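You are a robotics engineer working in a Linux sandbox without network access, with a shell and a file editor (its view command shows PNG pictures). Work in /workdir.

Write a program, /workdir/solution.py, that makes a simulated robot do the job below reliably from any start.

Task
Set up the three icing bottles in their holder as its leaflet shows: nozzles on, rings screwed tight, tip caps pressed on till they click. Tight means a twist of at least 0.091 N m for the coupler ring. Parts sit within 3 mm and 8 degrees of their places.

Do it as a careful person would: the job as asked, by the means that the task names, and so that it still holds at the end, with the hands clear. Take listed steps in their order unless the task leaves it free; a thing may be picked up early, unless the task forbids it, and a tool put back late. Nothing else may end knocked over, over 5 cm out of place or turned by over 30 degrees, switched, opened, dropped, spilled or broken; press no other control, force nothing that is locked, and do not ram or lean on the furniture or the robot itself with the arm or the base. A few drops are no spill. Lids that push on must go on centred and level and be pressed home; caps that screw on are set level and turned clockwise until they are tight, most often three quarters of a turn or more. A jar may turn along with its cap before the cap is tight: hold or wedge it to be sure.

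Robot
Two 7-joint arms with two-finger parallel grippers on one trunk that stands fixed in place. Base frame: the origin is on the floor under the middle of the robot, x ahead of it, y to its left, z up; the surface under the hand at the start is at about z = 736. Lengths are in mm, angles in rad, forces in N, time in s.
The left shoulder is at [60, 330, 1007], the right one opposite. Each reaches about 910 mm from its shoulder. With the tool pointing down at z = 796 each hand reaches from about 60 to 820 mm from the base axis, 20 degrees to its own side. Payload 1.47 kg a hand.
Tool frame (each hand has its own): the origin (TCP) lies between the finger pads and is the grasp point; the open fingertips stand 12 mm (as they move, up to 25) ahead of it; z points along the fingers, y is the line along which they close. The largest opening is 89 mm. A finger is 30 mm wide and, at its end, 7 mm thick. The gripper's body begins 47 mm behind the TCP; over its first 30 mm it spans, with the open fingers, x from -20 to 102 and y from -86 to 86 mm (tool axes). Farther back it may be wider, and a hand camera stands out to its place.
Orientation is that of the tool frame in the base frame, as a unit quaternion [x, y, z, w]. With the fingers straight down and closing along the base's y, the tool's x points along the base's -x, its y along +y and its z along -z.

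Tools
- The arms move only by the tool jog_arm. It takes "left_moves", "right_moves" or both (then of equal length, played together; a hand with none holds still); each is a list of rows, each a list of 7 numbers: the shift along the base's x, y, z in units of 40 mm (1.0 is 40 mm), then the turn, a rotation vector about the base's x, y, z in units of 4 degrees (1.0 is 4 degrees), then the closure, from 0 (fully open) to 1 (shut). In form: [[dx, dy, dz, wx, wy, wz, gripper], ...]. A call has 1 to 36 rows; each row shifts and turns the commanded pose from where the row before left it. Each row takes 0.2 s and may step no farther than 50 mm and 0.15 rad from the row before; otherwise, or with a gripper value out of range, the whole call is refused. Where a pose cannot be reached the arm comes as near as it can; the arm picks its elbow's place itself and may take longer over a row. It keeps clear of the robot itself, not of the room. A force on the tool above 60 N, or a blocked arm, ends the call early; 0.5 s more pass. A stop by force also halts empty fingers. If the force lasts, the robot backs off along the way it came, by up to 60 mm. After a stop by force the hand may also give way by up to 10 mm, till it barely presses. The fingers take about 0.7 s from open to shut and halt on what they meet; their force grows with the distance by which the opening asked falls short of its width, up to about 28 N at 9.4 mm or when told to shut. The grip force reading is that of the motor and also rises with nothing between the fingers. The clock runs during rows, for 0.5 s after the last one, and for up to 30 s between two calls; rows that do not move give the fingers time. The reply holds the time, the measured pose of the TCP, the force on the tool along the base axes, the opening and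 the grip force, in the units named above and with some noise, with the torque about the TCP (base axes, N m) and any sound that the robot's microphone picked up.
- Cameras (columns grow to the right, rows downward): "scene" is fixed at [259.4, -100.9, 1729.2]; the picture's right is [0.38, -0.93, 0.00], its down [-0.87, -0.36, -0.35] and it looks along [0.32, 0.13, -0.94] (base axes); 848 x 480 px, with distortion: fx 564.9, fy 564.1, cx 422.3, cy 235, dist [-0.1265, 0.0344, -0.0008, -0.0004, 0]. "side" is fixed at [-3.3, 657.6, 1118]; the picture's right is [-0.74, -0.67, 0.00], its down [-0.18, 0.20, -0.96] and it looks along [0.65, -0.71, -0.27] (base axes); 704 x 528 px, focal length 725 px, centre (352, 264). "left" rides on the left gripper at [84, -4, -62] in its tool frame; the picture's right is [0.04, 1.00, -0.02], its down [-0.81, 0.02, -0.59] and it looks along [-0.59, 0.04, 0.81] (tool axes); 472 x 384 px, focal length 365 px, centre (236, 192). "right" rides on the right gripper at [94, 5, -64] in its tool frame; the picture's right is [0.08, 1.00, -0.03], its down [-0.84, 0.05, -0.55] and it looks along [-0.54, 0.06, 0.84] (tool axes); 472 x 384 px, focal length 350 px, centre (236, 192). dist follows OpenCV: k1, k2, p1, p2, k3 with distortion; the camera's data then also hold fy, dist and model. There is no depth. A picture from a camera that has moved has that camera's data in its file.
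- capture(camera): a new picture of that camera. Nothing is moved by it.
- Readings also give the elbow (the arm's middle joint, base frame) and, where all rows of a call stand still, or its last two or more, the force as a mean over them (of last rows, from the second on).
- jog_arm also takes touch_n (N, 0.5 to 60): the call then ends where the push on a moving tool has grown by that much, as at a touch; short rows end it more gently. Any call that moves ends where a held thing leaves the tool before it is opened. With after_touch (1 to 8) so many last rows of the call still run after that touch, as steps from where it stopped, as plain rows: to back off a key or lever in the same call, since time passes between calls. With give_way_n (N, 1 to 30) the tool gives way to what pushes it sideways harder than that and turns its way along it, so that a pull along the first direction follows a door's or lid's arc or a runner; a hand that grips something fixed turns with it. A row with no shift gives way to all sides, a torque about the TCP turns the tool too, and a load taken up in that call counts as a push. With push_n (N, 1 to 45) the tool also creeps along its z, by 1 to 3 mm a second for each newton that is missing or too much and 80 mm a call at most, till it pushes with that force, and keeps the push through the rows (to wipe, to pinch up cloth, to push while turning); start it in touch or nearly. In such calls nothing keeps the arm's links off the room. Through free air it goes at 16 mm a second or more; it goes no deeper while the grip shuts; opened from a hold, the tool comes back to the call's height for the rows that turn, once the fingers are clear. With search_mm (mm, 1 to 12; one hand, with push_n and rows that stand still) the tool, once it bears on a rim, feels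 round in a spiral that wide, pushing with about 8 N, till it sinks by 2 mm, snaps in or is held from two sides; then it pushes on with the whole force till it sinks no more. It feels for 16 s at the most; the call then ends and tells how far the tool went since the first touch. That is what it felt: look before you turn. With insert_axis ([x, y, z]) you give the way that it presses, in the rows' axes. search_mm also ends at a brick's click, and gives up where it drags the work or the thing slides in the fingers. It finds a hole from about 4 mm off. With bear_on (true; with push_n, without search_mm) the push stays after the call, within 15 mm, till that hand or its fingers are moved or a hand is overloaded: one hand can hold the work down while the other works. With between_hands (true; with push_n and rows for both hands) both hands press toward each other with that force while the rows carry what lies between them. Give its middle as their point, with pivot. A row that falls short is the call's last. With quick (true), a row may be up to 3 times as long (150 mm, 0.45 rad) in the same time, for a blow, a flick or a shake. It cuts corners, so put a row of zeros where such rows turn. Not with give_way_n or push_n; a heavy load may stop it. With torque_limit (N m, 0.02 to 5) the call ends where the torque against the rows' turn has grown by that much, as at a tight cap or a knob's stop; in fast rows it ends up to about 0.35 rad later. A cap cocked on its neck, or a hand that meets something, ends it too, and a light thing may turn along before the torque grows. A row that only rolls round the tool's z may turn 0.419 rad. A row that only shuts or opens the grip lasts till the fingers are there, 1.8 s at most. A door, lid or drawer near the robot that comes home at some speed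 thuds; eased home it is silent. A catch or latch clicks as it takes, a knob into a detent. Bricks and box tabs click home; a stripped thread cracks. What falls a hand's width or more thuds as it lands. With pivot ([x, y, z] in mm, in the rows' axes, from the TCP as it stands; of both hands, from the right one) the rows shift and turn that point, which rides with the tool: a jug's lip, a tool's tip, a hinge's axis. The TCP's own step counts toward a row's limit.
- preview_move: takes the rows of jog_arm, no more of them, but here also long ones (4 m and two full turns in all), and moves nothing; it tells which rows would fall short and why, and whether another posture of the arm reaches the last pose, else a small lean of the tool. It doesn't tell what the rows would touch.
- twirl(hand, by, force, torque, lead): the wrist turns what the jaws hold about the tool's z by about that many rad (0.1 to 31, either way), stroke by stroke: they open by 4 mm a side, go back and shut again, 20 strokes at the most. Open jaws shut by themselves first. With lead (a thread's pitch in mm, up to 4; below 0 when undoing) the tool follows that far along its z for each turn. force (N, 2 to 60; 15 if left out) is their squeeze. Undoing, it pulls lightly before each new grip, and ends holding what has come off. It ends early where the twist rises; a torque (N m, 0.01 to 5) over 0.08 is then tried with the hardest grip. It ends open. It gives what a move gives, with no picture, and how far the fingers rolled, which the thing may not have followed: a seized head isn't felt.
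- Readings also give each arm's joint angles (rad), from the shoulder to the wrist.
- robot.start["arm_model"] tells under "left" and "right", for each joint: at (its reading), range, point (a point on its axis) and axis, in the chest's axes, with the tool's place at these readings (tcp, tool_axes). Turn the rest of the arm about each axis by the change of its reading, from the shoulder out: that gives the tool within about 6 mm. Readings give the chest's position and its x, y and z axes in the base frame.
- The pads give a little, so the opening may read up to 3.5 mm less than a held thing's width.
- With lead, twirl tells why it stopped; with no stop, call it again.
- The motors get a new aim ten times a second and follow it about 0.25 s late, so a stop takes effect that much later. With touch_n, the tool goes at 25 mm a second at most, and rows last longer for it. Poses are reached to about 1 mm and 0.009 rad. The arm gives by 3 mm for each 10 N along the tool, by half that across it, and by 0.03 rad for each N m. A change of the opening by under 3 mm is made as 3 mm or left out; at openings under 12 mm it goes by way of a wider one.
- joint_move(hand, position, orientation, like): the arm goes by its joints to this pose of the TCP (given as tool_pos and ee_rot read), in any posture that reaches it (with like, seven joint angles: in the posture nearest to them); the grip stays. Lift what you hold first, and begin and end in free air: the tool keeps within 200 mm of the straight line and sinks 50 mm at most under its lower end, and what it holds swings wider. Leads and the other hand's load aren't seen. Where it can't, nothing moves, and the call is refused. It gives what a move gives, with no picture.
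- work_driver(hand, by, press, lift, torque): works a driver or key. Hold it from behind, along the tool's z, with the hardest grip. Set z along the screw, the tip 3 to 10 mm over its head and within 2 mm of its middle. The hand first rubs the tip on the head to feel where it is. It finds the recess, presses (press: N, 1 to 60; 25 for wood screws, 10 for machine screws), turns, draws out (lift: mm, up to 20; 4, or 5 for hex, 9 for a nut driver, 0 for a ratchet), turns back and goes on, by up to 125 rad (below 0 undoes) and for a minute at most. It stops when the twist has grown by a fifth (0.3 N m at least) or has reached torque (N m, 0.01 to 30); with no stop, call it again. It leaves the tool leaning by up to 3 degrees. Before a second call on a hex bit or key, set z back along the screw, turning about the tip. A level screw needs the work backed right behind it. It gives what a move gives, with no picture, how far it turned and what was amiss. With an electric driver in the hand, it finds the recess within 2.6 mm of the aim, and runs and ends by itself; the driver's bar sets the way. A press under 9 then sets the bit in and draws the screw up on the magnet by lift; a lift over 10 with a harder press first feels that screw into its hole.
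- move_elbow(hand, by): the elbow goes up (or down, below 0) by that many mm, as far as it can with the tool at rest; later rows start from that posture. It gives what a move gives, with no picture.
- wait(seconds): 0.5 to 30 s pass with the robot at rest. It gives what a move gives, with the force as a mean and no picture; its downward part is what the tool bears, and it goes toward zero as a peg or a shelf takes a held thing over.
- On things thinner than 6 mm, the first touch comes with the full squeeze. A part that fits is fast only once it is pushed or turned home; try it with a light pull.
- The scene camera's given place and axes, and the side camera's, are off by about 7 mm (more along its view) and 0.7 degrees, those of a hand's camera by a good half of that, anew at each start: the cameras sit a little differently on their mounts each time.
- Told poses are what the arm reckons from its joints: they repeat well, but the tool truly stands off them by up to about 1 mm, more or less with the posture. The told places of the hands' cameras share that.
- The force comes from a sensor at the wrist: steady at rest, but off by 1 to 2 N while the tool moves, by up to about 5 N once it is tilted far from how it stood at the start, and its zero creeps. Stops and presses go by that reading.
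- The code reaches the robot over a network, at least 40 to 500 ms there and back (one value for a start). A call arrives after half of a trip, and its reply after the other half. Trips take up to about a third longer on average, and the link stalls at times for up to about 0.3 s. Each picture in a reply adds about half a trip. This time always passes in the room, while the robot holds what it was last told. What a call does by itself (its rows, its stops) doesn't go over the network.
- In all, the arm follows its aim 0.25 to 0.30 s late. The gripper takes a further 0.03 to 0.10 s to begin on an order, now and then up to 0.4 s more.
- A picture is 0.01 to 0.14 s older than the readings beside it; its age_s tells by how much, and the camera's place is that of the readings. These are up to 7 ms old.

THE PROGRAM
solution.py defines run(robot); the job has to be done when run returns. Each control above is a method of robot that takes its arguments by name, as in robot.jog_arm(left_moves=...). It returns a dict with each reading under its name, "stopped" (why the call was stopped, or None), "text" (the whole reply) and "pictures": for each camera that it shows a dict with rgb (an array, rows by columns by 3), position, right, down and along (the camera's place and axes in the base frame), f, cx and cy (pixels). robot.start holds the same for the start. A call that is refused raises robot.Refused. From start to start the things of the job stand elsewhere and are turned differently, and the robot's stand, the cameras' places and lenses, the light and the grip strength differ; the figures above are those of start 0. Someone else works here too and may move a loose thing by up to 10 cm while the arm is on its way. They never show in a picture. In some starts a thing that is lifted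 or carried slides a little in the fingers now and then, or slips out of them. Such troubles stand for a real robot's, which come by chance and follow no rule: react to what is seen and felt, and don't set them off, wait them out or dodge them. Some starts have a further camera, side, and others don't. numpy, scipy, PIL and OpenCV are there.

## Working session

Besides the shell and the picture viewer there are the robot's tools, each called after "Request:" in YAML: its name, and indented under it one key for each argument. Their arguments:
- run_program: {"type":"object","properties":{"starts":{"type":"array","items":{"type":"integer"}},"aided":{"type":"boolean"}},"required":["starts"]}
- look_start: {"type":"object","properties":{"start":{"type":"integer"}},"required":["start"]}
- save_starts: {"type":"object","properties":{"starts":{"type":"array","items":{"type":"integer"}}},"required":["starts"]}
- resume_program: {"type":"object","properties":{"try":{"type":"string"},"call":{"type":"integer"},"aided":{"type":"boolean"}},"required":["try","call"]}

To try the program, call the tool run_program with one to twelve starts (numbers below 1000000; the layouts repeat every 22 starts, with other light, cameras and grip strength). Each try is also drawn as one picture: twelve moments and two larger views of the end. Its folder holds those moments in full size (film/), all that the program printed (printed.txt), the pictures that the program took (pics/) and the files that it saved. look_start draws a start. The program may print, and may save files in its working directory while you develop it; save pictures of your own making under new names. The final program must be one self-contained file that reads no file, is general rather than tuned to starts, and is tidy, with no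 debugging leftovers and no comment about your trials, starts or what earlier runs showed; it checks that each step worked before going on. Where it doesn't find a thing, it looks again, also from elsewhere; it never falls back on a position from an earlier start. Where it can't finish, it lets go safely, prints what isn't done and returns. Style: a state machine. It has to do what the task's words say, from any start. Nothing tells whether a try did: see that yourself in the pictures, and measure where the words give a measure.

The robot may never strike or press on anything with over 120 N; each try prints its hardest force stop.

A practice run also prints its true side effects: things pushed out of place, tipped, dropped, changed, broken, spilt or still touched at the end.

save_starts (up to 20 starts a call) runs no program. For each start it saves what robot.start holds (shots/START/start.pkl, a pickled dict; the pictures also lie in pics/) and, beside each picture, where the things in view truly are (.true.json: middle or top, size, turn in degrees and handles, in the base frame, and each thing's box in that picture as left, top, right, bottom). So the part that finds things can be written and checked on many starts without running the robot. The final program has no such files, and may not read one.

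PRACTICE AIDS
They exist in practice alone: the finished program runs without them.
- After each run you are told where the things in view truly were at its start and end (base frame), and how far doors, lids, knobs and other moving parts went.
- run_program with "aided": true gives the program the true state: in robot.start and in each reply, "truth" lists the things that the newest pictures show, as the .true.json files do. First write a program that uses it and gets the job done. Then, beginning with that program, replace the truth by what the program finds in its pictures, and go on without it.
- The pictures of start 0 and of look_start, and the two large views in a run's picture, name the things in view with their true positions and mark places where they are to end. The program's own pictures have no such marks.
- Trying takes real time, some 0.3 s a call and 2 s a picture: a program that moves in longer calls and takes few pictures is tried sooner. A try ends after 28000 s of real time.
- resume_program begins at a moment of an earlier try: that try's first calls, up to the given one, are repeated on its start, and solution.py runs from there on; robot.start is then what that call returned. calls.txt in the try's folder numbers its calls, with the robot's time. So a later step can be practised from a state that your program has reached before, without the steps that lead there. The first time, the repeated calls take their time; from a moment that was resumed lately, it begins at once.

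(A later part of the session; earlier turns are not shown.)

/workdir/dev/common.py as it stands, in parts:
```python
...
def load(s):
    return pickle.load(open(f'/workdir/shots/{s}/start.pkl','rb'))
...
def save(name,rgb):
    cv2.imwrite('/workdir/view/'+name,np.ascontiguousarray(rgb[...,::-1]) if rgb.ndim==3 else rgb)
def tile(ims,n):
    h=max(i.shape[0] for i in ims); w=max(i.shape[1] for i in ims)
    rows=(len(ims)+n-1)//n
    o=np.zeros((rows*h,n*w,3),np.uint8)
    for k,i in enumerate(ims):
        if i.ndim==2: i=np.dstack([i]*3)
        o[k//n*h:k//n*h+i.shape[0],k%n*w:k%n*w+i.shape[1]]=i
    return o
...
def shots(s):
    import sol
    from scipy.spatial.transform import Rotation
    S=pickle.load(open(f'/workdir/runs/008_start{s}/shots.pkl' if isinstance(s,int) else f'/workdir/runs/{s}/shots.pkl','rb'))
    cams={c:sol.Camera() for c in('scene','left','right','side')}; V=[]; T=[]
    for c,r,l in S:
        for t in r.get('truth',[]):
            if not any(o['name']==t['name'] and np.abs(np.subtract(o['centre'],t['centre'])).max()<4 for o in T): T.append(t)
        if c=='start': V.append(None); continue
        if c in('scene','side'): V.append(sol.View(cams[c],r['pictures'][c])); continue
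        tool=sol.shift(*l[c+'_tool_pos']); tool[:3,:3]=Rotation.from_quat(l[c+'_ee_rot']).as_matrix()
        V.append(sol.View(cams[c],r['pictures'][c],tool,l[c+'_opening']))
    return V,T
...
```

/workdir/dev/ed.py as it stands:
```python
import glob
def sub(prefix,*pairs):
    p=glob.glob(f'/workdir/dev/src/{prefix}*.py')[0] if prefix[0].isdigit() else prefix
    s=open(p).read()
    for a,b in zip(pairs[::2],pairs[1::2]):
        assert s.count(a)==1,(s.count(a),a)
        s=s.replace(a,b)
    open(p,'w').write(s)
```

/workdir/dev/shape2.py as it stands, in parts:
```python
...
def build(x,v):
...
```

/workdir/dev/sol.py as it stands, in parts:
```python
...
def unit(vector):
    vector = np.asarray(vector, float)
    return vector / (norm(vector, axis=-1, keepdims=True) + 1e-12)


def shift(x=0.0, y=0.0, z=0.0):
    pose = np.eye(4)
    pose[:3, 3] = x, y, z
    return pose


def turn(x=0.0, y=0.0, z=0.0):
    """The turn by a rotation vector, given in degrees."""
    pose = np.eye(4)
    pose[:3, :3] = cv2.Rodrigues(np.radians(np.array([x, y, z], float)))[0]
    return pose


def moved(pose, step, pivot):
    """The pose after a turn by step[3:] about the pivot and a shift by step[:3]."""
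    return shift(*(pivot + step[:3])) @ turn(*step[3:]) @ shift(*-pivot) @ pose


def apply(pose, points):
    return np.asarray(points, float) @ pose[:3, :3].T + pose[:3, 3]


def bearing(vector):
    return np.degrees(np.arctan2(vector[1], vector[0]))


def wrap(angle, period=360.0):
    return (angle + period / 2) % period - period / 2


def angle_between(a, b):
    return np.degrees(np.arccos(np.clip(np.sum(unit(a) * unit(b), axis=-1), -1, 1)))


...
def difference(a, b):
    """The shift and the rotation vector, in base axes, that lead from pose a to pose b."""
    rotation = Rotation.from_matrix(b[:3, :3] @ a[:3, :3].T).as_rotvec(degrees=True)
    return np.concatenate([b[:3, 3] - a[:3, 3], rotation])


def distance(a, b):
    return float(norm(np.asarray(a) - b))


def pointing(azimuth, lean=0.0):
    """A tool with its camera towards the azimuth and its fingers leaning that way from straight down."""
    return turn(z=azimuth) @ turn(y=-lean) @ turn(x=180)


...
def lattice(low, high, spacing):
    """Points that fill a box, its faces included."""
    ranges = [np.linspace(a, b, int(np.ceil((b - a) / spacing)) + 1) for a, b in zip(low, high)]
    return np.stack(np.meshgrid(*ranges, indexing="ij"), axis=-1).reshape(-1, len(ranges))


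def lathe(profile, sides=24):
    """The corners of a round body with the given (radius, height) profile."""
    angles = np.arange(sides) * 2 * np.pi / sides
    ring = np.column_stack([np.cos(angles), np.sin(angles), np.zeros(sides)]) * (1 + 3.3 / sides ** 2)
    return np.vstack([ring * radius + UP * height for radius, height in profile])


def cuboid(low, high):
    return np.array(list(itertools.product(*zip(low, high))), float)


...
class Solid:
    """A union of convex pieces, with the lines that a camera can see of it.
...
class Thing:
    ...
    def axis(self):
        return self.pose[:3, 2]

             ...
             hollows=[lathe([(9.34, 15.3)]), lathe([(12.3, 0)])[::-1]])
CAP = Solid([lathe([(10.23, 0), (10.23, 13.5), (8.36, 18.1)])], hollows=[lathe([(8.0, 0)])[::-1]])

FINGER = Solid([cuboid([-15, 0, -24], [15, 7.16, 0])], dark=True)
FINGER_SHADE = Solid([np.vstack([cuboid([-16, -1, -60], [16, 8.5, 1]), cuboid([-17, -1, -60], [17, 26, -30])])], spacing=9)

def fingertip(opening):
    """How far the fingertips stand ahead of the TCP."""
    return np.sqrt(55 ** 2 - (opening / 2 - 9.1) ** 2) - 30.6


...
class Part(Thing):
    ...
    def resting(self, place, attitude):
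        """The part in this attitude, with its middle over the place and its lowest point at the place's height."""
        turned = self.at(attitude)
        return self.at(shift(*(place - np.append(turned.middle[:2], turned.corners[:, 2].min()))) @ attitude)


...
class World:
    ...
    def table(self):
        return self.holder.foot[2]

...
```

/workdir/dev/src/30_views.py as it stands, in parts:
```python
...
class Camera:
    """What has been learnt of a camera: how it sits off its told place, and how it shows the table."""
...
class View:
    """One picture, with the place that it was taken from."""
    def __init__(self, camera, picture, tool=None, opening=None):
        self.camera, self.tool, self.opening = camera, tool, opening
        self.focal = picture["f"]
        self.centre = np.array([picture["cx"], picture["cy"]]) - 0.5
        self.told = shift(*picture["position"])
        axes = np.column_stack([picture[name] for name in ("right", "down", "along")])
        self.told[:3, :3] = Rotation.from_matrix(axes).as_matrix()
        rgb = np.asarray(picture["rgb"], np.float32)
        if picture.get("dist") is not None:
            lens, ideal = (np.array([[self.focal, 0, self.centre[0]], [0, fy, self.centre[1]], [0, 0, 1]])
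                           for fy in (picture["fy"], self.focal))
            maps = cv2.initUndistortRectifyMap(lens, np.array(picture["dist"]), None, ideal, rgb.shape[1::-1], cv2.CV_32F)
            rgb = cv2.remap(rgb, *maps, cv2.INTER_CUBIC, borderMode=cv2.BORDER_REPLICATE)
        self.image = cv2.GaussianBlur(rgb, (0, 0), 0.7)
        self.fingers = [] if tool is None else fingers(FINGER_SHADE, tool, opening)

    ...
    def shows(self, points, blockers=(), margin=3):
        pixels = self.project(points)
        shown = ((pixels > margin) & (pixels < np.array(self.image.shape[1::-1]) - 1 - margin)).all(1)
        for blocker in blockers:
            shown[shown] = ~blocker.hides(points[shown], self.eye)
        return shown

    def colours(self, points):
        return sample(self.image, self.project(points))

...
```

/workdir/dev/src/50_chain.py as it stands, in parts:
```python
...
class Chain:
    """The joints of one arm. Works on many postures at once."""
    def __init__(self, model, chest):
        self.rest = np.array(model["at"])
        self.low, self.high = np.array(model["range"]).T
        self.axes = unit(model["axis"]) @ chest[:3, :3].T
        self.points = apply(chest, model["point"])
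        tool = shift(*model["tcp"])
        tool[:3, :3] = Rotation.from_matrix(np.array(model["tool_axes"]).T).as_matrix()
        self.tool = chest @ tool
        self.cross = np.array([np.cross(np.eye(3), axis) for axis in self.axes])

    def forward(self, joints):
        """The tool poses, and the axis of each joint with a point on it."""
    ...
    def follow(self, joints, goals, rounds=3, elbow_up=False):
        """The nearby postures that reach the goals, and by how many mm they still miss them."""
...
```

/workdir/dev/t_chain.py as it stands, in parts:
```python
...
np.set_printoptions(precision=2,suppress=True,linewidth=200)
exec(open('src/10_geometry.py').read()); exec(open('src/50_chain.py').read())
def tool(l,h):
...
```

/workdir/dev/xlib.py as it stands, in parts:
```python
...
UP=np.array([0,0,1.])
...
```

View /workdir/view/a.png

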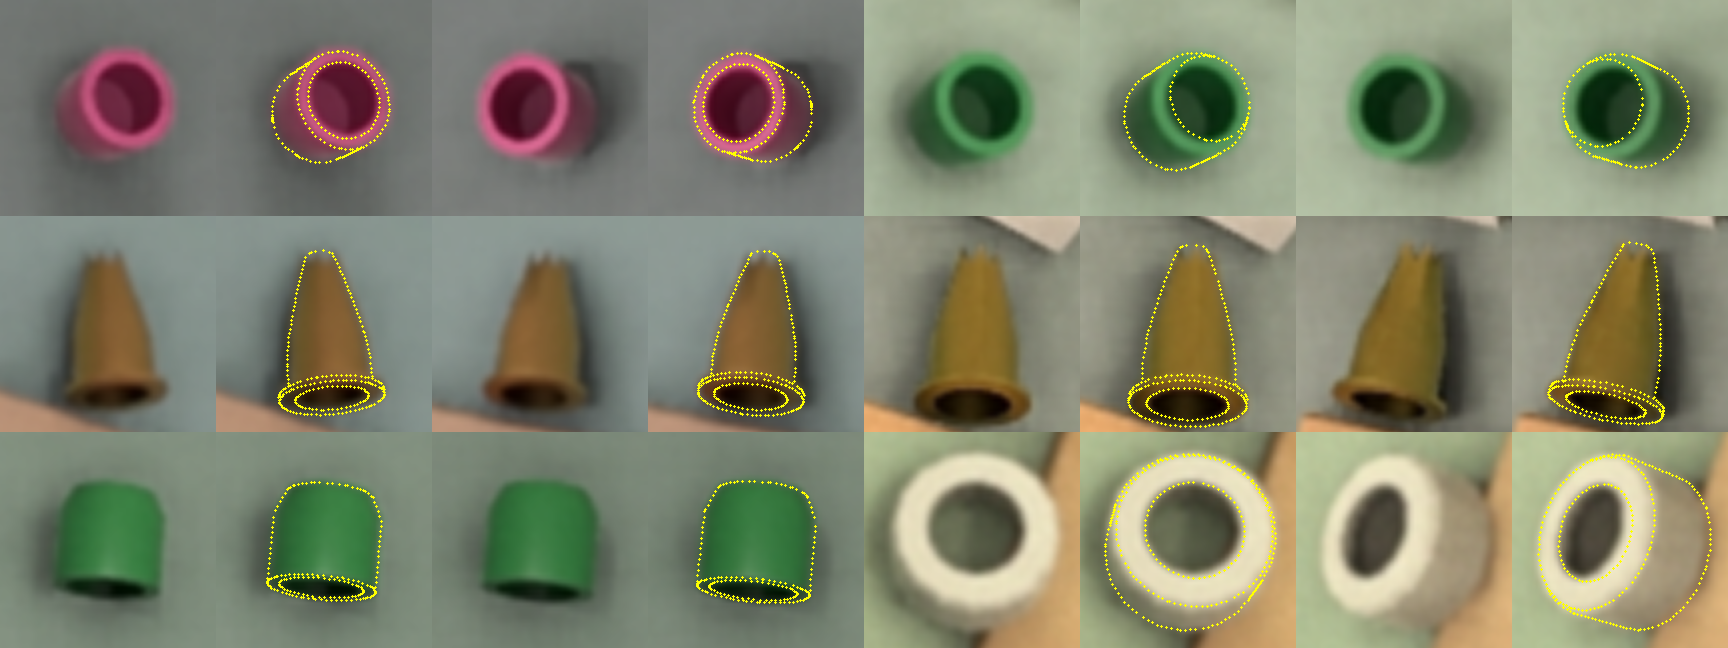

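```bash
cd /workdir/dev && cat > t7.py <<'EOF'
from common import *; from sol import *
C=[]
for s in range(40):
    st=load(s)
    for cam in ('side','left','right'):
      if cam not in st['pictures']: continue
      for h in('left','right'):
        if h==cam: continue
        tool=shift(*st[h+'_tool_pos']); tool[:3,:3]=Rotation.from_quat(st[h+'_ee_rot']).as_matrix()
        v=View(Camera(),st['pictures'][cam]); P=apply(tool,[[0,0,20],[-70,0,-150],[90,0,-60]])
        if v.shows(P).all():
            e=apply(inv(tool),v.eye); C.append((unit(e),norm(e),v,tool,apply(inv(tool),st['pictures'][h]['position']),s))
print(len(C))
ims=[]
for e,d,v,tool,c,s in sorted(C,key=lambda c:-abs(c[0][1]))[:4]+sorted(C,key=lambda c:-abs(c[0][0]))[:2]:
    # rectify on the tool's xz or yz plane, 2 px/mm
    ax=0 if abs(e[1])>abs(e[0]) else 1
    G=lattice([-260,-130],[40,130],.5); P=np.zeros((len(G),3)); P[:,2]=G[:,0]; P[:,ax]=G[:,1]
    im=np.clip(255*(v.colours(apply(tool,P))/255)**.7,0,255).astype(np.uint8).reshape(601,521,3).copy()
    for z in range(-250,40,50):
        for x in range(-100,101,50): cv2.drawMarker(im,((x+130)*2,(z+260)*2),(255,0,0) if x or z else (255,255,0),0,8)
    cv2.putText(im,f'{s} {e.round(2)} {d:.0f}',(2,14),0,.5,(0,0,255),1); ims.append(im)
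save('a.png',tile(ims,3))
EOF
python3 t7.py
```

```text
33
```

View /workdir/view/a.png

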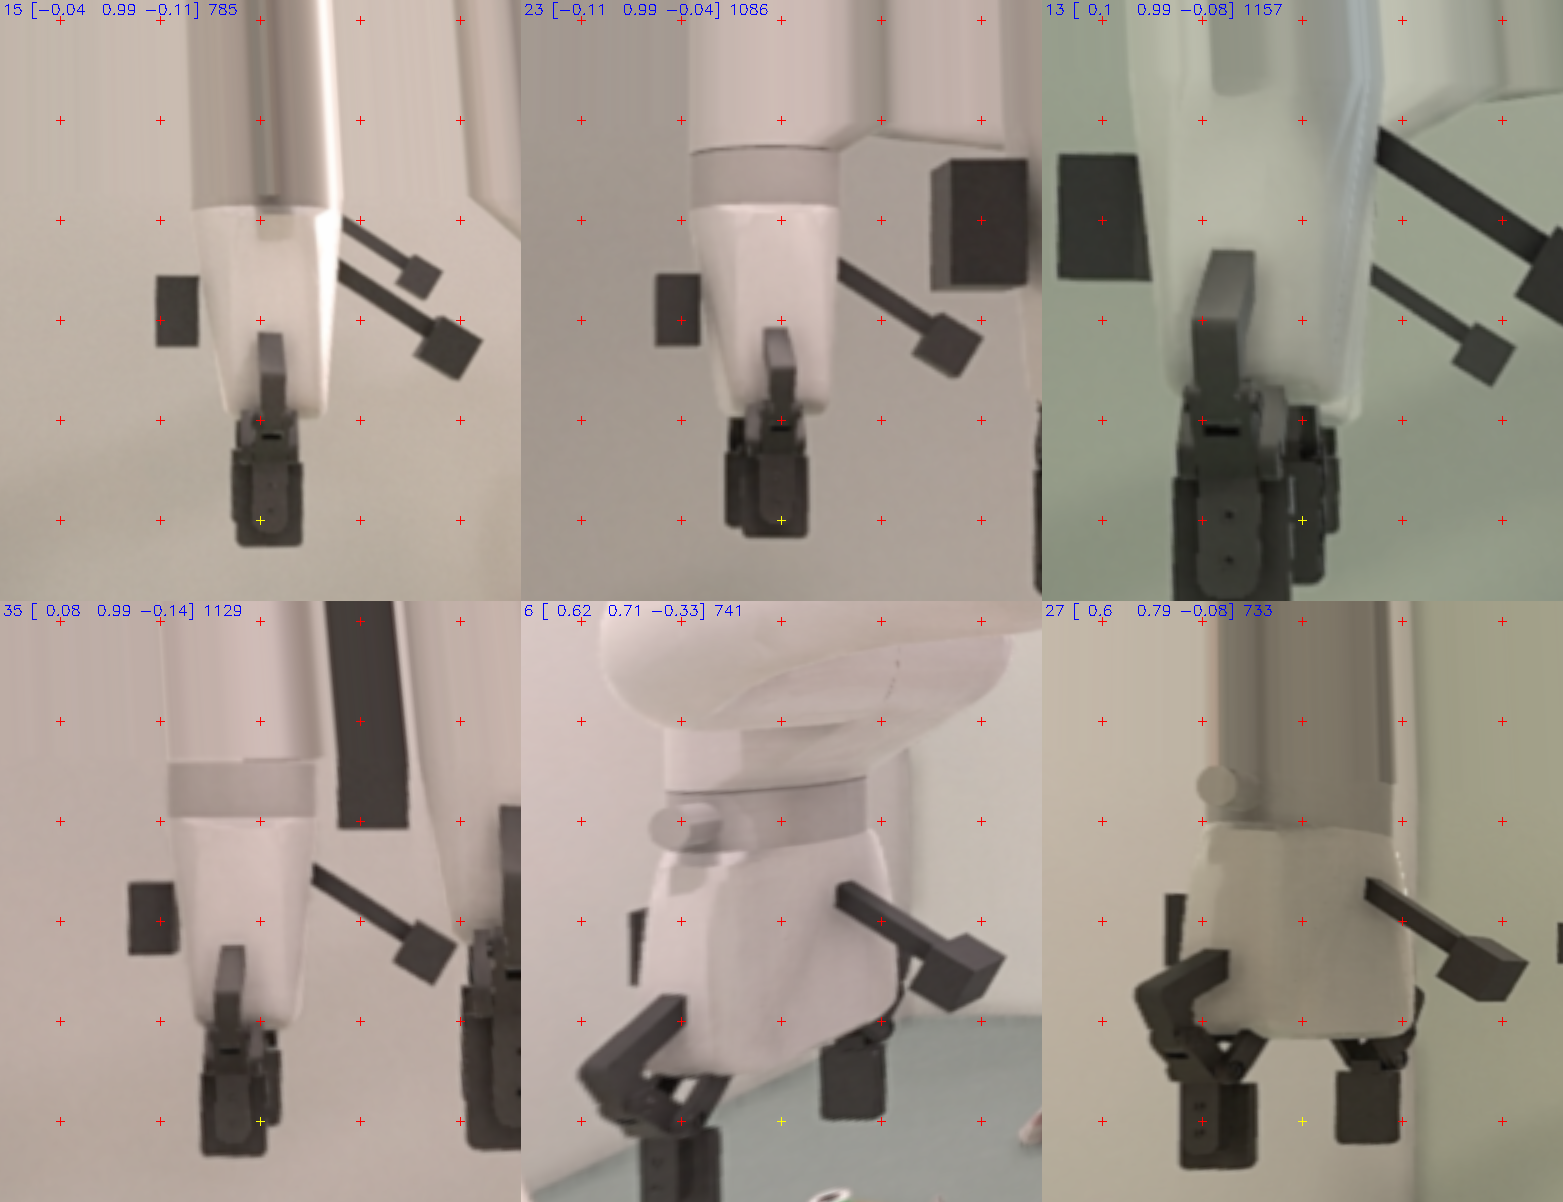

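```bash
cd /workdir/dev
python3 - <<'EOF'
from common import *
st=load(0)
print({k:np.round(v,2).tolist() for k,v in st['arm_model']['right'].items()})
print([k for k in st], list(st['pictures']))
EOF
grep -h -o "stop=.*" ../runs/00[567]_start0/printed.txt | cut -c1-260 | sort | uniq -c | sort -rn | head -20
```

```text
     13 stop=None ["right joints allow a turn about the tool's z of: [1.571, -5.061]"] pics=[]
      2 stop=stopped in row 9 (right hand): the force on the tool changed by as much as was asked; the commanded pose now lies on the row's line, as far along as the tool got ["right joints allow a turn about the tool's z of: [2.967, -3.84]", "stopped in row 9 (right 
      2 stop=None ["left joints allow a turn about the tool's z of: [3.665, -2.967]"] pics=[]
      1 stop=the twist at the wrist rose to the torque asked for ['fingers rolled: 7.418', 'strokes: 5', 'stopped: the twist at the wrist rose to the torque asked for'] pics=[]
      1 stop=stopped in row 9 (right hand): the force on the tool changed by as much as was asked; the commanded pose now lies on the row's line, as far along as the tool got ["right joints allow a turn about the tool's z of: [3.142, -3.665]", "stopped in row 9 (right
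      1 stop=stopped in row 8 (left hand): the force on the tool changed by as much as was asked; the commanded pose now lies on the row's line, as far along as the tool got ["left joints allow a turn about the tool's z of: [3.491, -3.665]", "stopped in row 8 (left ha
      1 stop=stopped in row 8 (left hand): the force on the tool changed by as much as was asked; the commanded pose now lies on the row's line, as far along as the tool got ["left joints allow a turn about the tool's z of: [3.316, -3.84]", "stopped in row 8 (left han
      1 stop=stopped in row 8 (left hand): the force on the tool changed by as much as was asked; the commanded pose now lies on the row's line, as far along as the tool got ["left joints allow a turn about the tool's z of: [2.967, -3.84]", "stopped in row 8 (left han
      1 stop=stopped in row 25 (right hand): the force on the tool changed by as much as was asked; the commanded pose now lies on the row's line, as far along as the tool got ["right joints allow a turn about the tool's z of: [3.142, -3.665]", "stopped in row 25 (rig
      1 stop=stopped in row 12 (right hand): the force on the tool changed by as much as was asked; the commanded pose now lies on the row's line, as far along as the tool got ["right joints allow a turn about the tool's z of: [1.571, -5.061]", "stopped in row 12 (rig
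      1 stop=None ["right joints allow a turn about the tool's z of: [3.665, -3.491]"] pics=[]
      1 stop=None ["right joints allow a turn about the tool's z of: [3.665, -3.316]"] pics=[]
      1 stop=None ["right joints allow a turn about the tool's z of: [3.665, -3.142]"] pics=[]
      1 stop=None ["right joints allow a turn about the tool's z of: [3.491, -3.316]"] pics=[]
      1 stop=None ["right joints allow a turn about the tool's z of: [2.793, -3.84]"] pics=[]
      1 stop=None ["right joints allow a turn about the tool's z of: [2.443, -5.061]"] pics=[]
      1 stop=None ["right joints allow a turn about the tool's z of: [2.443, -4.189]"] pics=[]
      1 stop=None ["right joints allow a turn about the tool's z of: [2.269, -4.538]"] pics=[]
      1 stop=None ["right joints allow a turn about the tool's z of: [1.92, -4.712]"] pics=[]
      1 stop=None ["right joints allow a turn about the tool's z of: [1.745, -5.061]"] pics=[]Traceback (most recent call last):
  File "<stdin>", line 3, in <module>
    return _wrapfunc(a, 'round', decimals=decimals, out=out)
    return _wrapit(obj, method, *args, **kwds)
    result = getattr(arr, method)(*args, **kwds)
numpy._core._exceptions._UFuncOutputCastingError: Cannot cast ufunc 'multiply' output from dtype('float64') to dtype('bool') with casting rule 'same_kind'
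```

```bash
cd /workdir/dev && python3 - <<'EOF'
from common import *
st=load(0)
print(st['arm_model']['right'])
print([k for k in st], list(st['pictures']))
print({tuple(load(s)['pictures']) for s in range(40)})
EOF
grep -h -o "stop=.*" ../runs/00[567]_start0/printed.txt | grep -v "stop=None" | sed 's/\[".*//; s/row [0-9]*//' | sort | uniq -c | cut -c1-250; grep -h -o "heard[^']*" ../runs/*/printed.txt | sort | uniq -c
```

```text
{'at': [1.64218, -0.66078, -1.29591, 2.02284, -0.6456, 1.37497, -2.57995], 'range': [[-3.05433, 3.05433], [-2.02458, 2.05949], [-3.05433, 3.05433], [-0.05236, 3.15905], [-3.05433, 3.05433], [-1.65806, 3.10669], [-3.05433, 3.05433]], 'point': [[60.0, -330.0, 0.0], [60.0, -330.0, 0.0], [72.8, -509.4, 231.3], [122.4, -494.6, 240.1], [442.0, -349.1, 234.0], [442.0, -349.1, 234.0], [506.3, -308.6, 137.0]], 'axis': [[0.0, 0.0, 1.0], [-0.9974, -0.0714, 0.0], [0.0438, -0.6122, 0.7895], [-0.3251, 0.7385, 0.5908], [0.8307, 0.5215, -0.1949], [-0.5316, 0.847, 0.0008], [-0.0007, 0.0005, -1.0]], 'slides': [False, False, False, False, False, False, False], 'tcp': [506.2, -308.5, -12.8], 'tool_axes': [[-1.0, 0.0011, 0.0007], [0.0011, 1.0, 0.0005], [-0.0007, 0.0005, -1.0]]}
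['stopped', 'text', 'time_s', 'left_tool_pos', 'left_ee_rot', 'left_contact_force', 'left_moment', 'left_opening', 'left_grasp_force', 'left_joint angles', 'left_elbow', 'right_tool_pos', 'right_ee_rot', 'right_contact_force', 'right_moment', 'right_opening', 'right_grasp_force', 'right_joint angles', 'right_elbow', 'chest position', 'chest axes', 'pictures', 'arm_model'] ['scene', 'right', 'left', 'side']
{('scene', 'right', 'left', 'side')}
      3 stop=stopped in  (left hand): the force on the tool changed by as much as was asked; the commanded pose now lies on the row's line, as far along as the tool got 
      5 stop=stopped in  (right hand): the force on the tool changed by as much as was asked; the commanded pose now lies on the row's line, as far along as the tool got 
      1 stop=the twist at the wrist rose to the torque asked for ['fingers rolled: 7.418', 'strokes: 5', 'stopped: the twist at the wrist rose to the torque asked for'] pics=[]
      1 heard: snap
```

```bash
cd /workdir/dev && python3 - <<'EOF'
from ed import sub
s=open('src/50_chain.py').read().rstrip()+'''

    def solve(self, goals):
        """The postures with the elbow up that reach the goals, and by how many mm they miss them."""
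        joints = np.tile([0, -0.2, 0, 1.8, 0, 1.3, 0], (len(goals), 1))
        wrists = goals[:, :3, 3] - 200 * goals[:, :3, 2] - self.shoulder
        joints[:, 0] = np.radians(bearing(wrists.T)) * self.axes[0, 2]
        tools, axes, _ = self.forward(joints)
        rest = tools[:, :3, :3].transpose(0, 2, 1) @ goals[:, :3, :3]
        roll = np.arctan2(rest[:, 1, 0] - rest[:, 0, 1], rest[:, 0, 0] + rest[:, 1, 1])
        joints[:, 6] = roll * (axes[:, 6] * tools[:, :3, 2]).sum(1)
        joints, miss = self.follow(joints, goals, 16, elbow_up=True)
        joints[:, ::2] = wrap(joints[:, ::2], 2 * np.pi)
        return joints, miss

    def strain(self, joints, miss):
        """How awkward the postures are. Near a limit, a stretched elbow or a straight wrist it is infinite."""
        spare = np.minimum(joints - self.low, self.high - joints).min(1)
        elbow, wrist = joints[:, 3], abs(joints[:, 5])
        cost = 2 * joints[:, 6] ** 2 + 2 * joints[:, 4] ** 2 + 100 * (np.maximum(0.7 - elbow, 0) + np.maximum(0.5 - wrist, 0))
        return np.where((miss < 1) & (spare > 0.08) & (elbow > 0.3) & (wrist > 0.2), cost, np.inf)


'''
s=s.replace('''        tool = shift(*model["tcp"])''','''        self.shoulder = self.points[0]
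        tool = shift(*model["tcp"])''')
open('src/50_chain.py','w').write(s)
sub('20','hollows=[lathe([(8.0, 0)])[::-1]]','hollows=[lathe([(7.4, 0)])[::-1]]',
'cuboid([-16, -1, -60], [16, 8.5, 1]), cuboid([-17, -1, -60], [17, 26, -30])','cuboid([-16, 0.3, -60], [16, 8.5, 1]), cuboid([-17, 0.3, -60], [17, 26, -38])')
EOF
cat > src/55_hand.py <<'EOF'
WIDEST = 89.0


class Setback(Exception):
    """A step did not work."""


class Hand:
    """One arm with its gripper and camera."""

    def __init__(self, robot, side):
        self.robot, self.side, self.reading = robot, side, robot.start
        chest = shift(*robot.start["chest position"])
        chest[:3, :3] = Rotation.from_matrix(np.array(robot.start["chest axes"]).T).as_matrix()
        self.chain = Chain(robot.start["arm_model"][side], chest)
        self.rest = shift(*self.chain.shoulder) @ shift(220, np.copysign(70, self.chain.shoulder[1])) @ pointing(0)
        self.camera = Camera()
        self.closure, self.heard = 0.0, ""
        picture = robot.start["pictures"].get(side) or robot.capture(camera=side)["pictures"][side]
        self.lens = inv(self.tool) @ View(self.camera, picture).told

    @property
    def tool(self):
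        pose = shift(*self.reading[self.side + "_tool_pos"])
        pose[:3, :3] = Rotation.from_quat(self.reading[self.side + "_ee_rot"]).as_matrix()
        return pose

    @property
    def joints(self):
        return np.array(self.reading[self.side + "_joint angles"])

    @property
    def opening(self):
        return self.reading[self.side + "_opening"]

    def call(self, control, **arguments):
        """Runs one of the robot's controls. Gives the reason if it was stopped."""
        try:
            self.reading = control(**arguments)
        except self.robot.Refused as refusal:
            raise Setback(f"a move was refused ({refusal})") from refusal
        self.heard += "".join(line for line in self.reading["text"].splitlines() if line.startswith("heard"))
        return self.reading["stopped"]

    def jog(self, change, count, still=0, **stops):
        """Shifts and turns the tool in so many equal rows, and then holds it for some more."""
        steps = [np.divide(change, [40, 40, 40, 4, 4, 4]) / count] * count + [np.zeros(6)] * still
        rows = [[*map(float, step), self.closure] for step in steps]
        for first in range(0, len(rows), 36):
            stop = self.call(self.robot.jog_arm, **{self.side + "_moves": rows[first:first + 36]}, **stops)
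            if stop:
                return stop
        return None

    def glide(self, goal, step=30, still=0, **stops):
        change = difference(self.tool, goal)
        return self.jog(change, int(max(norm(change[:3]) / step, norm(change[3:]) / 7)) + 1, still, **stops)

    def move(self, goal, still=0):
        """Goes straight through free air."""
        stop = self.glide(goal, still=still)
        if stop:
            raise Setback(stop)

    def feel(self, goal, force, step=4):
        """Goes straight until something is touched. Tells whether it was."""
        return bool(self.glide(goal, step, still=1, touch_n=force))

    def rise(self, by):
        return self.glide(shift(z=by) @ self.tool, step=20)

    def swing(self, joints):
        """Goes by the joints to this posture."""
        goal = self.chain.forward(joints[None])[0][0]
        stop = self.call(self.robot.joint_move, hand=self.side, position=goal[:3, 3].tolist(), like=joints.tolist(),
                         orientation=Rotation.from_matrix(goal[:3, :3]).as_quat().tolist())
        if stop:
            raise Setback(stop)

    def grip(self, opening):
        closure = float(np.clip(1 - opening / WIDEST, 0, 1))
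        if closure != self.closure:
            self.closure = closure
            self.jog(np.zeros(6), 1)

    def look(self):
        return View(self.camera, self.robot.capture(camera=self.side)["pictures"][self.side], self.tool, self.opening)

    def boxes(self, opening):
        """The low and high corners of boxes around the half of the hand with y > 0. The first two are the finger."""
        y, z = opening / 2, fingertip(opening)
        camera = apply(self.lens, [0, 0, -26]) * [1, 0, 1]
        return np.array([[[-15, y, z - 38], [15, y + 7.2, z]], [[-9, y, z - 38], [9, y + 11.5, z - 12]],
                         [[-16, y - 2, z - 52], [16, y + 26, z - 38]], [[-16, y, -95], [16, y + 42, z - 52]],
                         [[-26, -55, -90], [26, 55, -48]], [[-38, -55, -160], [38, 55, -90]],
                         [[-60, -35, -125], [-30, 35, -83]], [camera - [18, 24, 18], camera + [18, 24, 18]],
                         [[30, -14, -130], [90, 14, -88]], [[-50, -50, -300], [50, 50, -160]]])

    def body(self):
        """The hand as a rough shape, where it stands."""
        corners = np.vstack([cuboid(low * [1, 0, 1] - high * [0, 1, 0], high) for low, high in self.boxes(self.opening)])
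        return Thing(Solid([corners], spacing=15), self.tool)


EOF
cat > src/60_planner.py <<'EOF'
# ---------------------------------------------------------------------------------------------
# Planning
# ---------------------------------------------------------------------------------------------

LEANS = (0, 12, -12, 24, -24, 35, -35, 45, -45, 55, -55, 65, -65, 78, -78, 90, -90, 100, 115, -115, 130, -130)
PLAY = 10


class Space:
    """The room that one hand has, with its fingers at some opening and perhaps with a load in tool axes."""

    def __init__(self, hand, world, opening, load=None, but=()):
        self.hand, self.chain, self.table = hand, hand.chain, world.table
        self.points = world.obstacles(but)
        self.boxes, self.nimble = hand.boxes(opening), 2
        if load is not None:
            self.boxes, self.nimble = np.insert(self.boxes, 0, [load.corners.min(0), load.corners.max(0)], axis=0), 3
        corners = np.array([cuboid(*box) for box in self.boxes])
        self.corners = np.hstack([corners, corners * [1, -1, 1]])

    def room(self, tool):
        """How far the fingers with their load stay from all that they don't pass over, and how far the rest stays."""
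        lowest = (self.corners @ tool[2, :3]).min(1) + tool[2, 3]
        points = self.points[(self.points[:, 2] > lowest.min() - 30) & (norm(self.points - tool[:3, 3], axis=1) < 340)]
        local = apply(inv(tool), points)[:, None]
        local[..., 1] = abs(local[..., 1])
        gaps = np.maximum(self.boxes[:, 0] - local, local - self.boxes[:, 1]).max(2)
        beside = points[:, 2] > lowest[:self.nimble].min() - 0.5
        return (gaps[beside, :self.nimble].min(initial=99),
                gaps[:, self.nimble:].min(initial=lowest[self.nimble:].min() - self.table))

    def arm_room(self, joints):
        """How far the forearm and wrist stay from everything."""
        elbow, wrist = self.chain.forward(joints[None])[2][0, [3, 5]]
        return norm(self.points[::5, None] - np.linspace(elbow, wrist, 5), axis=2).min(initial=wrist[2] - self.table) - 65

    def crowding(self, tools, joints):
        """The cost of passing through these poses."""
        finger_room, hand_room = np.min([self.room(tool) for tool in tools], axis=0)
        if finger_room < -1 or hand_room < 6 or self.arm_room(joints) < 10:
            return np.inf
        return 3 * max(5 - finger_room, 0) ** 2 + 0.1 * max(22 - hand_room, 0) ** 2

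    def postures(self, paths):
        """For each path of poses: the posture at its first pose, and the worst strain along it."""
        paths = np.array(paths)
        joints, miss = self.chain.solve(paths.reshape(-1, 4, 4))
        strain = self.chain.strain(joints, miss).reshape(len(paths), -1).max(1)
        joints = joints.reshape(len(paths), -1, 7)
        return joints[:, 0], np.where(np.ptp(joints, axis=1).max(1) < 0.9, strain, np.inf)

    def best(self, paths, extra=0.0, bound=np.inf):
        """The cost and number of the cheapest path, or the bound and None."""
        joints, costs = self.postures(paths)
        costs, chosen = costs + extra, None
        for k in np.argsort(costs):
            if costs[k] >= bound:
                break
            cost = costs[k] + self.crowding(paths[k], joints[k])
            if cost < bound:
                bound, chosen = cost, k
        return bound, chosen

    def straight(self, start, joints, goal):
        """The posture at the end of a straight move, or None if the way is not free."""
        change = difference(start, goal)
        count = int(max(norm(change[:3]) / 20, norm(change[3:]) / 8)) + 1
        for k in range(1, count + 1):
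            tool = moved(start, change * k / count, start[:3, 3])
            posture, miss = self.chain.follow(joints[None], tool[None], 5)
            if self.chain.strain(posture, miss)[0] == np.inf or min(self.room(tool)) < 3:
                return None
            joints = posture[0]
        return joints

    def way_up(self, start, joints, height):
        """A pose at this height over the table that a straight move reaches, and its posture."""
        rise = self.table + height - start[2, 3]
        if rise < 5:
            return start, joints
        for pull in (0, 60, 130):
            goal = shift(*unit((self.chain.shoulder - start[:3, 3])[:2]) * pull, rise) @ start
            posture = self.straight(start, joints, goal)
            if posture is not None:
                return goal, posture
        return start, joints

    def sweep(self, first, last):
        """The postures by which the joints can go from the first to the last, or None if the way is not free."""
        postures = np.linspace(first, last, 2 * int(abs(last - first).max() / 0.15) + 9)
        tools = self.chain.forward(postures)[0]
        margins = np.minimum(*(norm(tools[:, :3, 3] - tools[end, :3, 3], axis=1) for end in (0, -1))).clip(0, 75) / 3
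        for tool, joints, margin in zip(tools[1:], postures[1:], margins[1:]):
            if min(*self.room(shift(z=-margin) @ tool), self.arm_room(joints)) < margin / 2:
                return None
        bulge = distance(tools[len(tools) // 2, :3, 3], tools[[0, -1], :3, 3].mean(0))
        sag = tools[[0, -1], 2, 3].min() - tools[:, 2, 3].min()
        return np.linspace(first, last, 2 + int(max(bulge / 140, sag / 30) ** 0.5))[1:]

    def travel(self, goal):
        """Takes the hand to the goal, over whatever is in the way."""
        hand = self.hand
        change = difference(hand.tool, goal)
        if norm(change[:3]) < 100 and norm(change[3:]) < 30 and self.straight(hand.tool, hand.joints, goal) is not None:
            return hand.move(goal, still=1)
        posture = self.chain.solve(goal[None])[0][0]
        for height in (160, 210, 260, 320, 390):
            top, first = self.way_up(hand.tool, hand.joints, height)
            legs = self.sweep(first, self.way_up(goal, posture, height)[1])
            if legs is not None:
                if top[2, 3] > hand.tool[2, 3]:
                    hand.move(top)
                for joints in legs:
                    hand.swing(joints)
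                return hand.move(goal, still=1)
        raise Setback(f"the {hand.side} hand has no free way")


def grasp(part, lean, aside=0.0):
    """The tool's pose in the part's frame for a grip across its y, or None if the fingers can't get at it."""
    kind, scale, tool = part.kind, part.size[0], pointing(0, lean)
    low, high = np.multiply(kind.band, scale)
    tips = lattice([-20, 0, low - 14], [20, 0, high + 12], 0.8)
    corners = tips[:, None] + np.outer([-14.5, 14.5], tool[:3, 0])
    lowest = kind.lowest * scale if part.tilt > 45 else max(kind.lowest * scale, 2)
    tips = tips[((corners[..., 2] >= lowest) & (apply(part.pose, corners)[..., 2] >= part.corners[:, 2].min() + 1.8)).all(1)]
    line = (np.outer(np.linspace(low, high, 6), UP) - tips[:, None]) @ tool[:3, :3]
    inside = np.min([15 - abs(line[..., 0]), -line[..., 2], 34 + line[..., 2]], axis=0).clip(-1, 4.5).mean(1)
    scores = inside - 0.08 * abs(line[..., 0].mean(1) - aside) + 0.02 * line[..., 2].mean(1)
    if not len(tips) or inside[scores.argmax()] < 1.5:
        return None
    return shift(*tips[scores.argmax()]) @ tool @ shift(z=-fingertip(kind.width * scale))


def approach(part, tool):
    """The poses from which the hand looks at a part, looks again, grips it and to which it lifts it."""
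    ahead = apply(inv(tool), part.corners)[:, 2].min()
    return [tool @ shift(z=min(ahead - 65, -70)), tool @ shift(z=-18), tool, shift(z=45) @ tool]


def delivery(load, goal):
    """The poses from which the hand looks at a load's goal, looks again, and in which it sets the load there."""
    tool = goal @ inv(load.pose)
    above = shift(z=load.kind.depth * load.size[0] + 9) @ tool
    return [above @ shift(z=-40 - angle_between(tool[:3, 2], -UP) / 2), above, tool]


def spins(part, pose):
    """The poses in which a part looks the same as in this one. The first has its y level."""
    level = bearing(pose[2, :3])
    angles = range(0, 360, 90) if part.kind.square else level + np.arange(0, 360, 12)
    return [pose @ turn(z=angle) for angle in angles]


@dataclass
class Plan:
    cost: float
    hand: Hand
    part: Part
    lean: float
    hold: np.ndarray             # the part's pose in tool axes
    stopover: np.ndarray = None  # where it is to be put down, if it can't go to its place in one grip

    @property
    def load(self):
        return self.part.at(self.hold)

    @property
    def opening(self):
        return self.part.kind.width * self.part.size[0] + PLAY + 3 * (self.part.kind is NOZZLE_KIND)


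class Planner:
    """Chooses the hand and the grip that bring a part to its place."""

    def __init__(self, hands, world):
        self.hands, self.world = hands, world

    def pick(self, hand, part, pose, lean, bound=np.inf):
        """The cheapest way for the hand to take up the part, in this pose, with this lean against its axis."""
        plan = Plan(bound, hand, part, lean, np.eye(4))
        tools, extra = [], []
        for aside in (0, -8, 8) if lean == 0 and not part.kind.square else (0,):
            for spun in spins(part, pose):
                steep = (spun @ pointing(0, lean))[2, 2] < -0.4
                grip = grasp(part.at(spun), lean, aside) if steep and abs(spun[2, 1]) < 0.15 + 0.3 * abs(spun[2, 2]) else None
                if grip is not None:
                    tools.append(spun @ grip)
                    extra.append(2 * abs(aside) + 0.3 * angle_between(tools[-1][:3, 2], -UP) + 30 * abs(spun[2, 1]))
        if not tools:
            return None
        across = 0.1 * max(-pose[1, 3] * np.sign(hand.chain.shoulder[1]), 0)
        paths = [approach(part.at(pose), tool) for tool in tools]
        cost, chosen = Space(hand, self.world, plan.opening, but=[part]).best(paths, np.add(extra, across), bound)
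        return None if chosen is None else replace(plan, cost=cost, hold=inv(tools[chosen]) @ pose)

    def place(self, plan, goals, but=(), bound=np.inf):
        """The cost of setting the load down at the best of the goals, and that goal."""
        space = Space(plan.hand, self.world, plan.opening, but=[plan.part, *but])
        cost, chosen = space.best([delivery(plan.load, goal) for goal in goals], 0.3 * abs(plan.lean), bound)
        return cost, None if chosen is None else goals[chosen]

    def direct(self, part, pose, goal, but):
        best, bound = None, np.inf
        for lean, hand in itertools.product(LEANS, sorted(self.hands, key=lambda hand: -hand.chain.shoulder[1] * pose[1, 3])):
            if abs(lean) > 100 or 0.3 * abs(lean) >= bound:
                break
            plan = self.pick(hand, part, pose, lean, bound - 0.3 * abs(lean))
            if plan:
                cost, reached = self.place(plan, spins(part, goal), but, bound - plan.cost)
                if reached is not None:
                    best, bound = replace(plan, cost=plan.cost + cost), plan.cost + cost
        return best

    def stopovers(self, part, hand, tilt):
        """Poses on free parts of the table. Unless it is to stand, the part's top points towards the shoulder."""
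        poses = []
        for place in self.world.free_places(hand.chain.shoulder * [1, 0.6, 0] + [430, 0, 0], but=[part]):
            inward = bearing(hand.chain.shoulder - place)
            poses += [part.resting(place, turn(z=inward + yaw) @ turn(y=tilt) @ turn(z=spin)).pose
                      for yaw in range(-60, 61, 20) for spin in (0, 180)]
        return poses

    def indirect(self, part):
        """A plan to put the part down where it is easier to take: standing if that can be, else lying."""
        picks = [self.pick(hand, part, part.pose, lean) for hand in self.hands for lean in LEANS]
        for tilt in (0, 102) if part.kind is NOZZLE_KIND else (0, 90, 102, 114):
            plans = [self.put_down(plan, tilt) for plan in picks if plan]
            if any(plans):
                return min(filter(None, plans), key=lambda plan: plan.cost)
        return None

    def put_down(self, plan, tilt):
        """The plan, continued by putting the part on the table at this tilt."""
        gripped = turn(z=-bearing(plan.hold[1, :3]) + 90)
        goals = [pose @ gripped for pose in self.stopovers(plan.part, plan.hand, tilt)]
        goals = [goal for goal in goals if (goal @ inv(plan.hold))[2, 2] < -0.3]
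        if not goals:
            return None
        cost, goal = self.place(replace(plan, lean=angle_between((goals[0] @ inv(plan.hold))[:3, 2], -UP)), goals)
        return None if goal is None else replace(plan, cost=plan.cost + cost, stopover=goal)

    def strokes(self, ring, but):
        """The hand, first pose and angle of the longest clockwise stroke that can be made on a ring."""
        best = (0, None, None, 0)
        for lean, hand in itertools.product((0, 12, 22, 32, 42), self.hands):
            space = Space(hand, self.world, ring.kind.width * ring.size[0] + PLAY, but=but)
            tool = pointing(0, lean)
            height = max(2 - lean / 4.5, -6) + (tool[:3, :3] @ [15, 0, -24])[2]
            azimuths = bearing(ring.foot - hand.chain.shoulder) + np.arange(160, -161, -10)
            tools = [shift(*ring.foot) @ shift(z=height) @ turn(z=azimuth) @ tool for azimuth in azimuths]
            paths = [[tool, shift(z=-5) @ tool, shift(z=30) @ tool] for tool in tools]
            joints, strain = space.postures(paths)
            run = 0
            for k, path in enumerate(paths):
                run = run + 1 if strain[k] < np.inf and space.crowding(path[:2], joints[k]) < 30 else 0
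                worth = min(10 * (run - 1), 320) * (1 - lean / 70) - 0.01 * distance(ring.foot, hand.chain.shoulder)
                if run > 3 and worth > best[0]:
                    best = worth, hand, tools[k - run + 1], 10 * (run - 1)
            if best[3] >= 200 and hand is self.hands[-1]:
                break
        return best[1:]

    def viewpoint(self, hand, target, direction, spin=0.0, ranges=(300,)):
        """The cost and pose in which the hand, high over everything, looks at the target about along the direction."""
        outward = unit((target - hand.chain.shoulder) * [1, 1, 0])
        space, tools, extra = Space(hand, self.world, WIDEST), [], []
        for lean, roll, length in itertools.product(range(0, 41, 8), range(-165, 181, 15), ranges):
            along = apply(turn(*np.cross(outward, UP) * lean), direction)
            upright = pointing(bearing(outward) + roll) @ hand.lens
            camera = turn(*swing(upright[:3, 2], along)) @ upright
            camera[:3, 3] = target - along * length
            tool = camera @ inv(hand.lens)
            if apply(tool, space.corners)[..., 2].min() > space.table + 140:
                tools.append(tool)
                extra.append(lean + 0.2 * abs(roll - spin) + 0.3 * (length - ranges[0]))
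        cost, chosen = space.best([[tool, shift(20, 0, -15) @ tool] for tool in tools], extra) if tools else (np.inf, None)
        return cost, None if chosen is None else tools[chosen]


EOF
python3 build.py && cat > t8.py <<'EOF'
from common import *; from sol import *
class R: pass
r=R(); r.start=load(0)
for side in ('left','right'):
    h=Hand(r,side); sh=h.chain.shoulder
    G=[h.rest]+[shift(sh[0]+d,sh[1],z)@pointing(a,l) for d,z,a,l in [(400,760,0,0),(600,760,0,0),(690,760,0,0),(705,760,0,0),(715,760,0,0),(600,760,170,0),(600,760,0,45),(600,760,0,60),(450,760,0,45),(790,760,0,24),(820,760,0,35),(600,860,90,90),(600,860,0,90),(700,860,30,90),(600,860,0,-45)]]
    j,m=h.chain.solve(np.array(G)); print(np.c_[j,m,h.chain.strain(j,m)][:(20 if side=='right' else 2)])
EOF
python3 t8.py
```

```text
[[-0.31 -0.89  0.    2.62 -0.    1.41 -0.31  0.    0.19]
 [-0.    0.2   0.    2.51 -0.    0.44  0.    0.    6.22]]
[[-0.31 -0.89  0.    2.62  0.    1.41 -0.31  0.    0.19]
 [ 0.    0.2   0.    2.51 -0.    0.44  0.    0.    6.24]
 [ 0.    0.7   0.    1.67 -0.    0.77  0.    0.    0.  ]
 [ 0.    1.03  0.    1.06 -0.    1.05  0.    0.    0.  ]
 [ 0.    1.12  0.    0.9  -0.    1.12  0.    0.    0.  ]
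 [ 0.    1.2   0.    0.75 -0.    1.19  0.    0.    0.  ]
 [ 0.    0.7   0.    1.67 -0.    0.77 -2.97  0.   17.61]
 [ 0.    0.69  0.    2.25 -0.   -0.58 -0.    0.    0.  ]
 [ 0.    0.87  0.    2.24 -0.   -1.01 -0.    0.    0.  ]
 [ 0.    0.54  0.    2.75 -0.   -0.93 -0.    0.    0.  ]
 [ 0.    1.17  0.    0.98 -0.    0.58  0.    0.    0.  ]
 [ 0.    1.22  0.    0.97 -0.    0.33 -0.    0.   16.82]
 [-0.42  1.15  0.    1.14  1.28  1.89 -2.33  0.   14.17]
 [ 0.    0.98  0.    2.15 -0.   -1.56 -0.    0.    0.  ]
 [-0.21  0.76  0.    1.84  2.33  1.18 -2.76  0.   26.13]
 [ 0.    1.19  0.    0.54 -0.    2.12  0.   62.04   inf]]
```

```bash
cd /workdir/dev && cat >> t8.py <<'EOF'
J=np.zeros((9,7)); J[:,3]=np.linspace(-.2,1.4,9); _,_,P=h.chain.forward(J); print(J[:,3],norm(P[:,5]-P[:,0],axis=1)); print(P[1])
EOF
python3 t8.py | tail -9
```

```text
 [ 0.    1.19  0.    0.54 -0.    2.12  0.   62.04   inf]]
[-0.2 -0.   0.2  0.4  0.6  0.8  1.   1.2  1.4] [620.18 636.1  645.72 648.93 645.7  636.07 620.12 598.04 570.03]
[[  59.8  -329.92 1007.  ]
 [  59.8  -329.92 1007.  ]
 [  59.76 -329.88 1300.  ]
 [ 112.26 -329.88 1300.06]
 [  34.73 -329.94 1642.61]
 [  34.73 -329.94 1642.61]
 [ -41.31 -329.9  1739.58]]
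```

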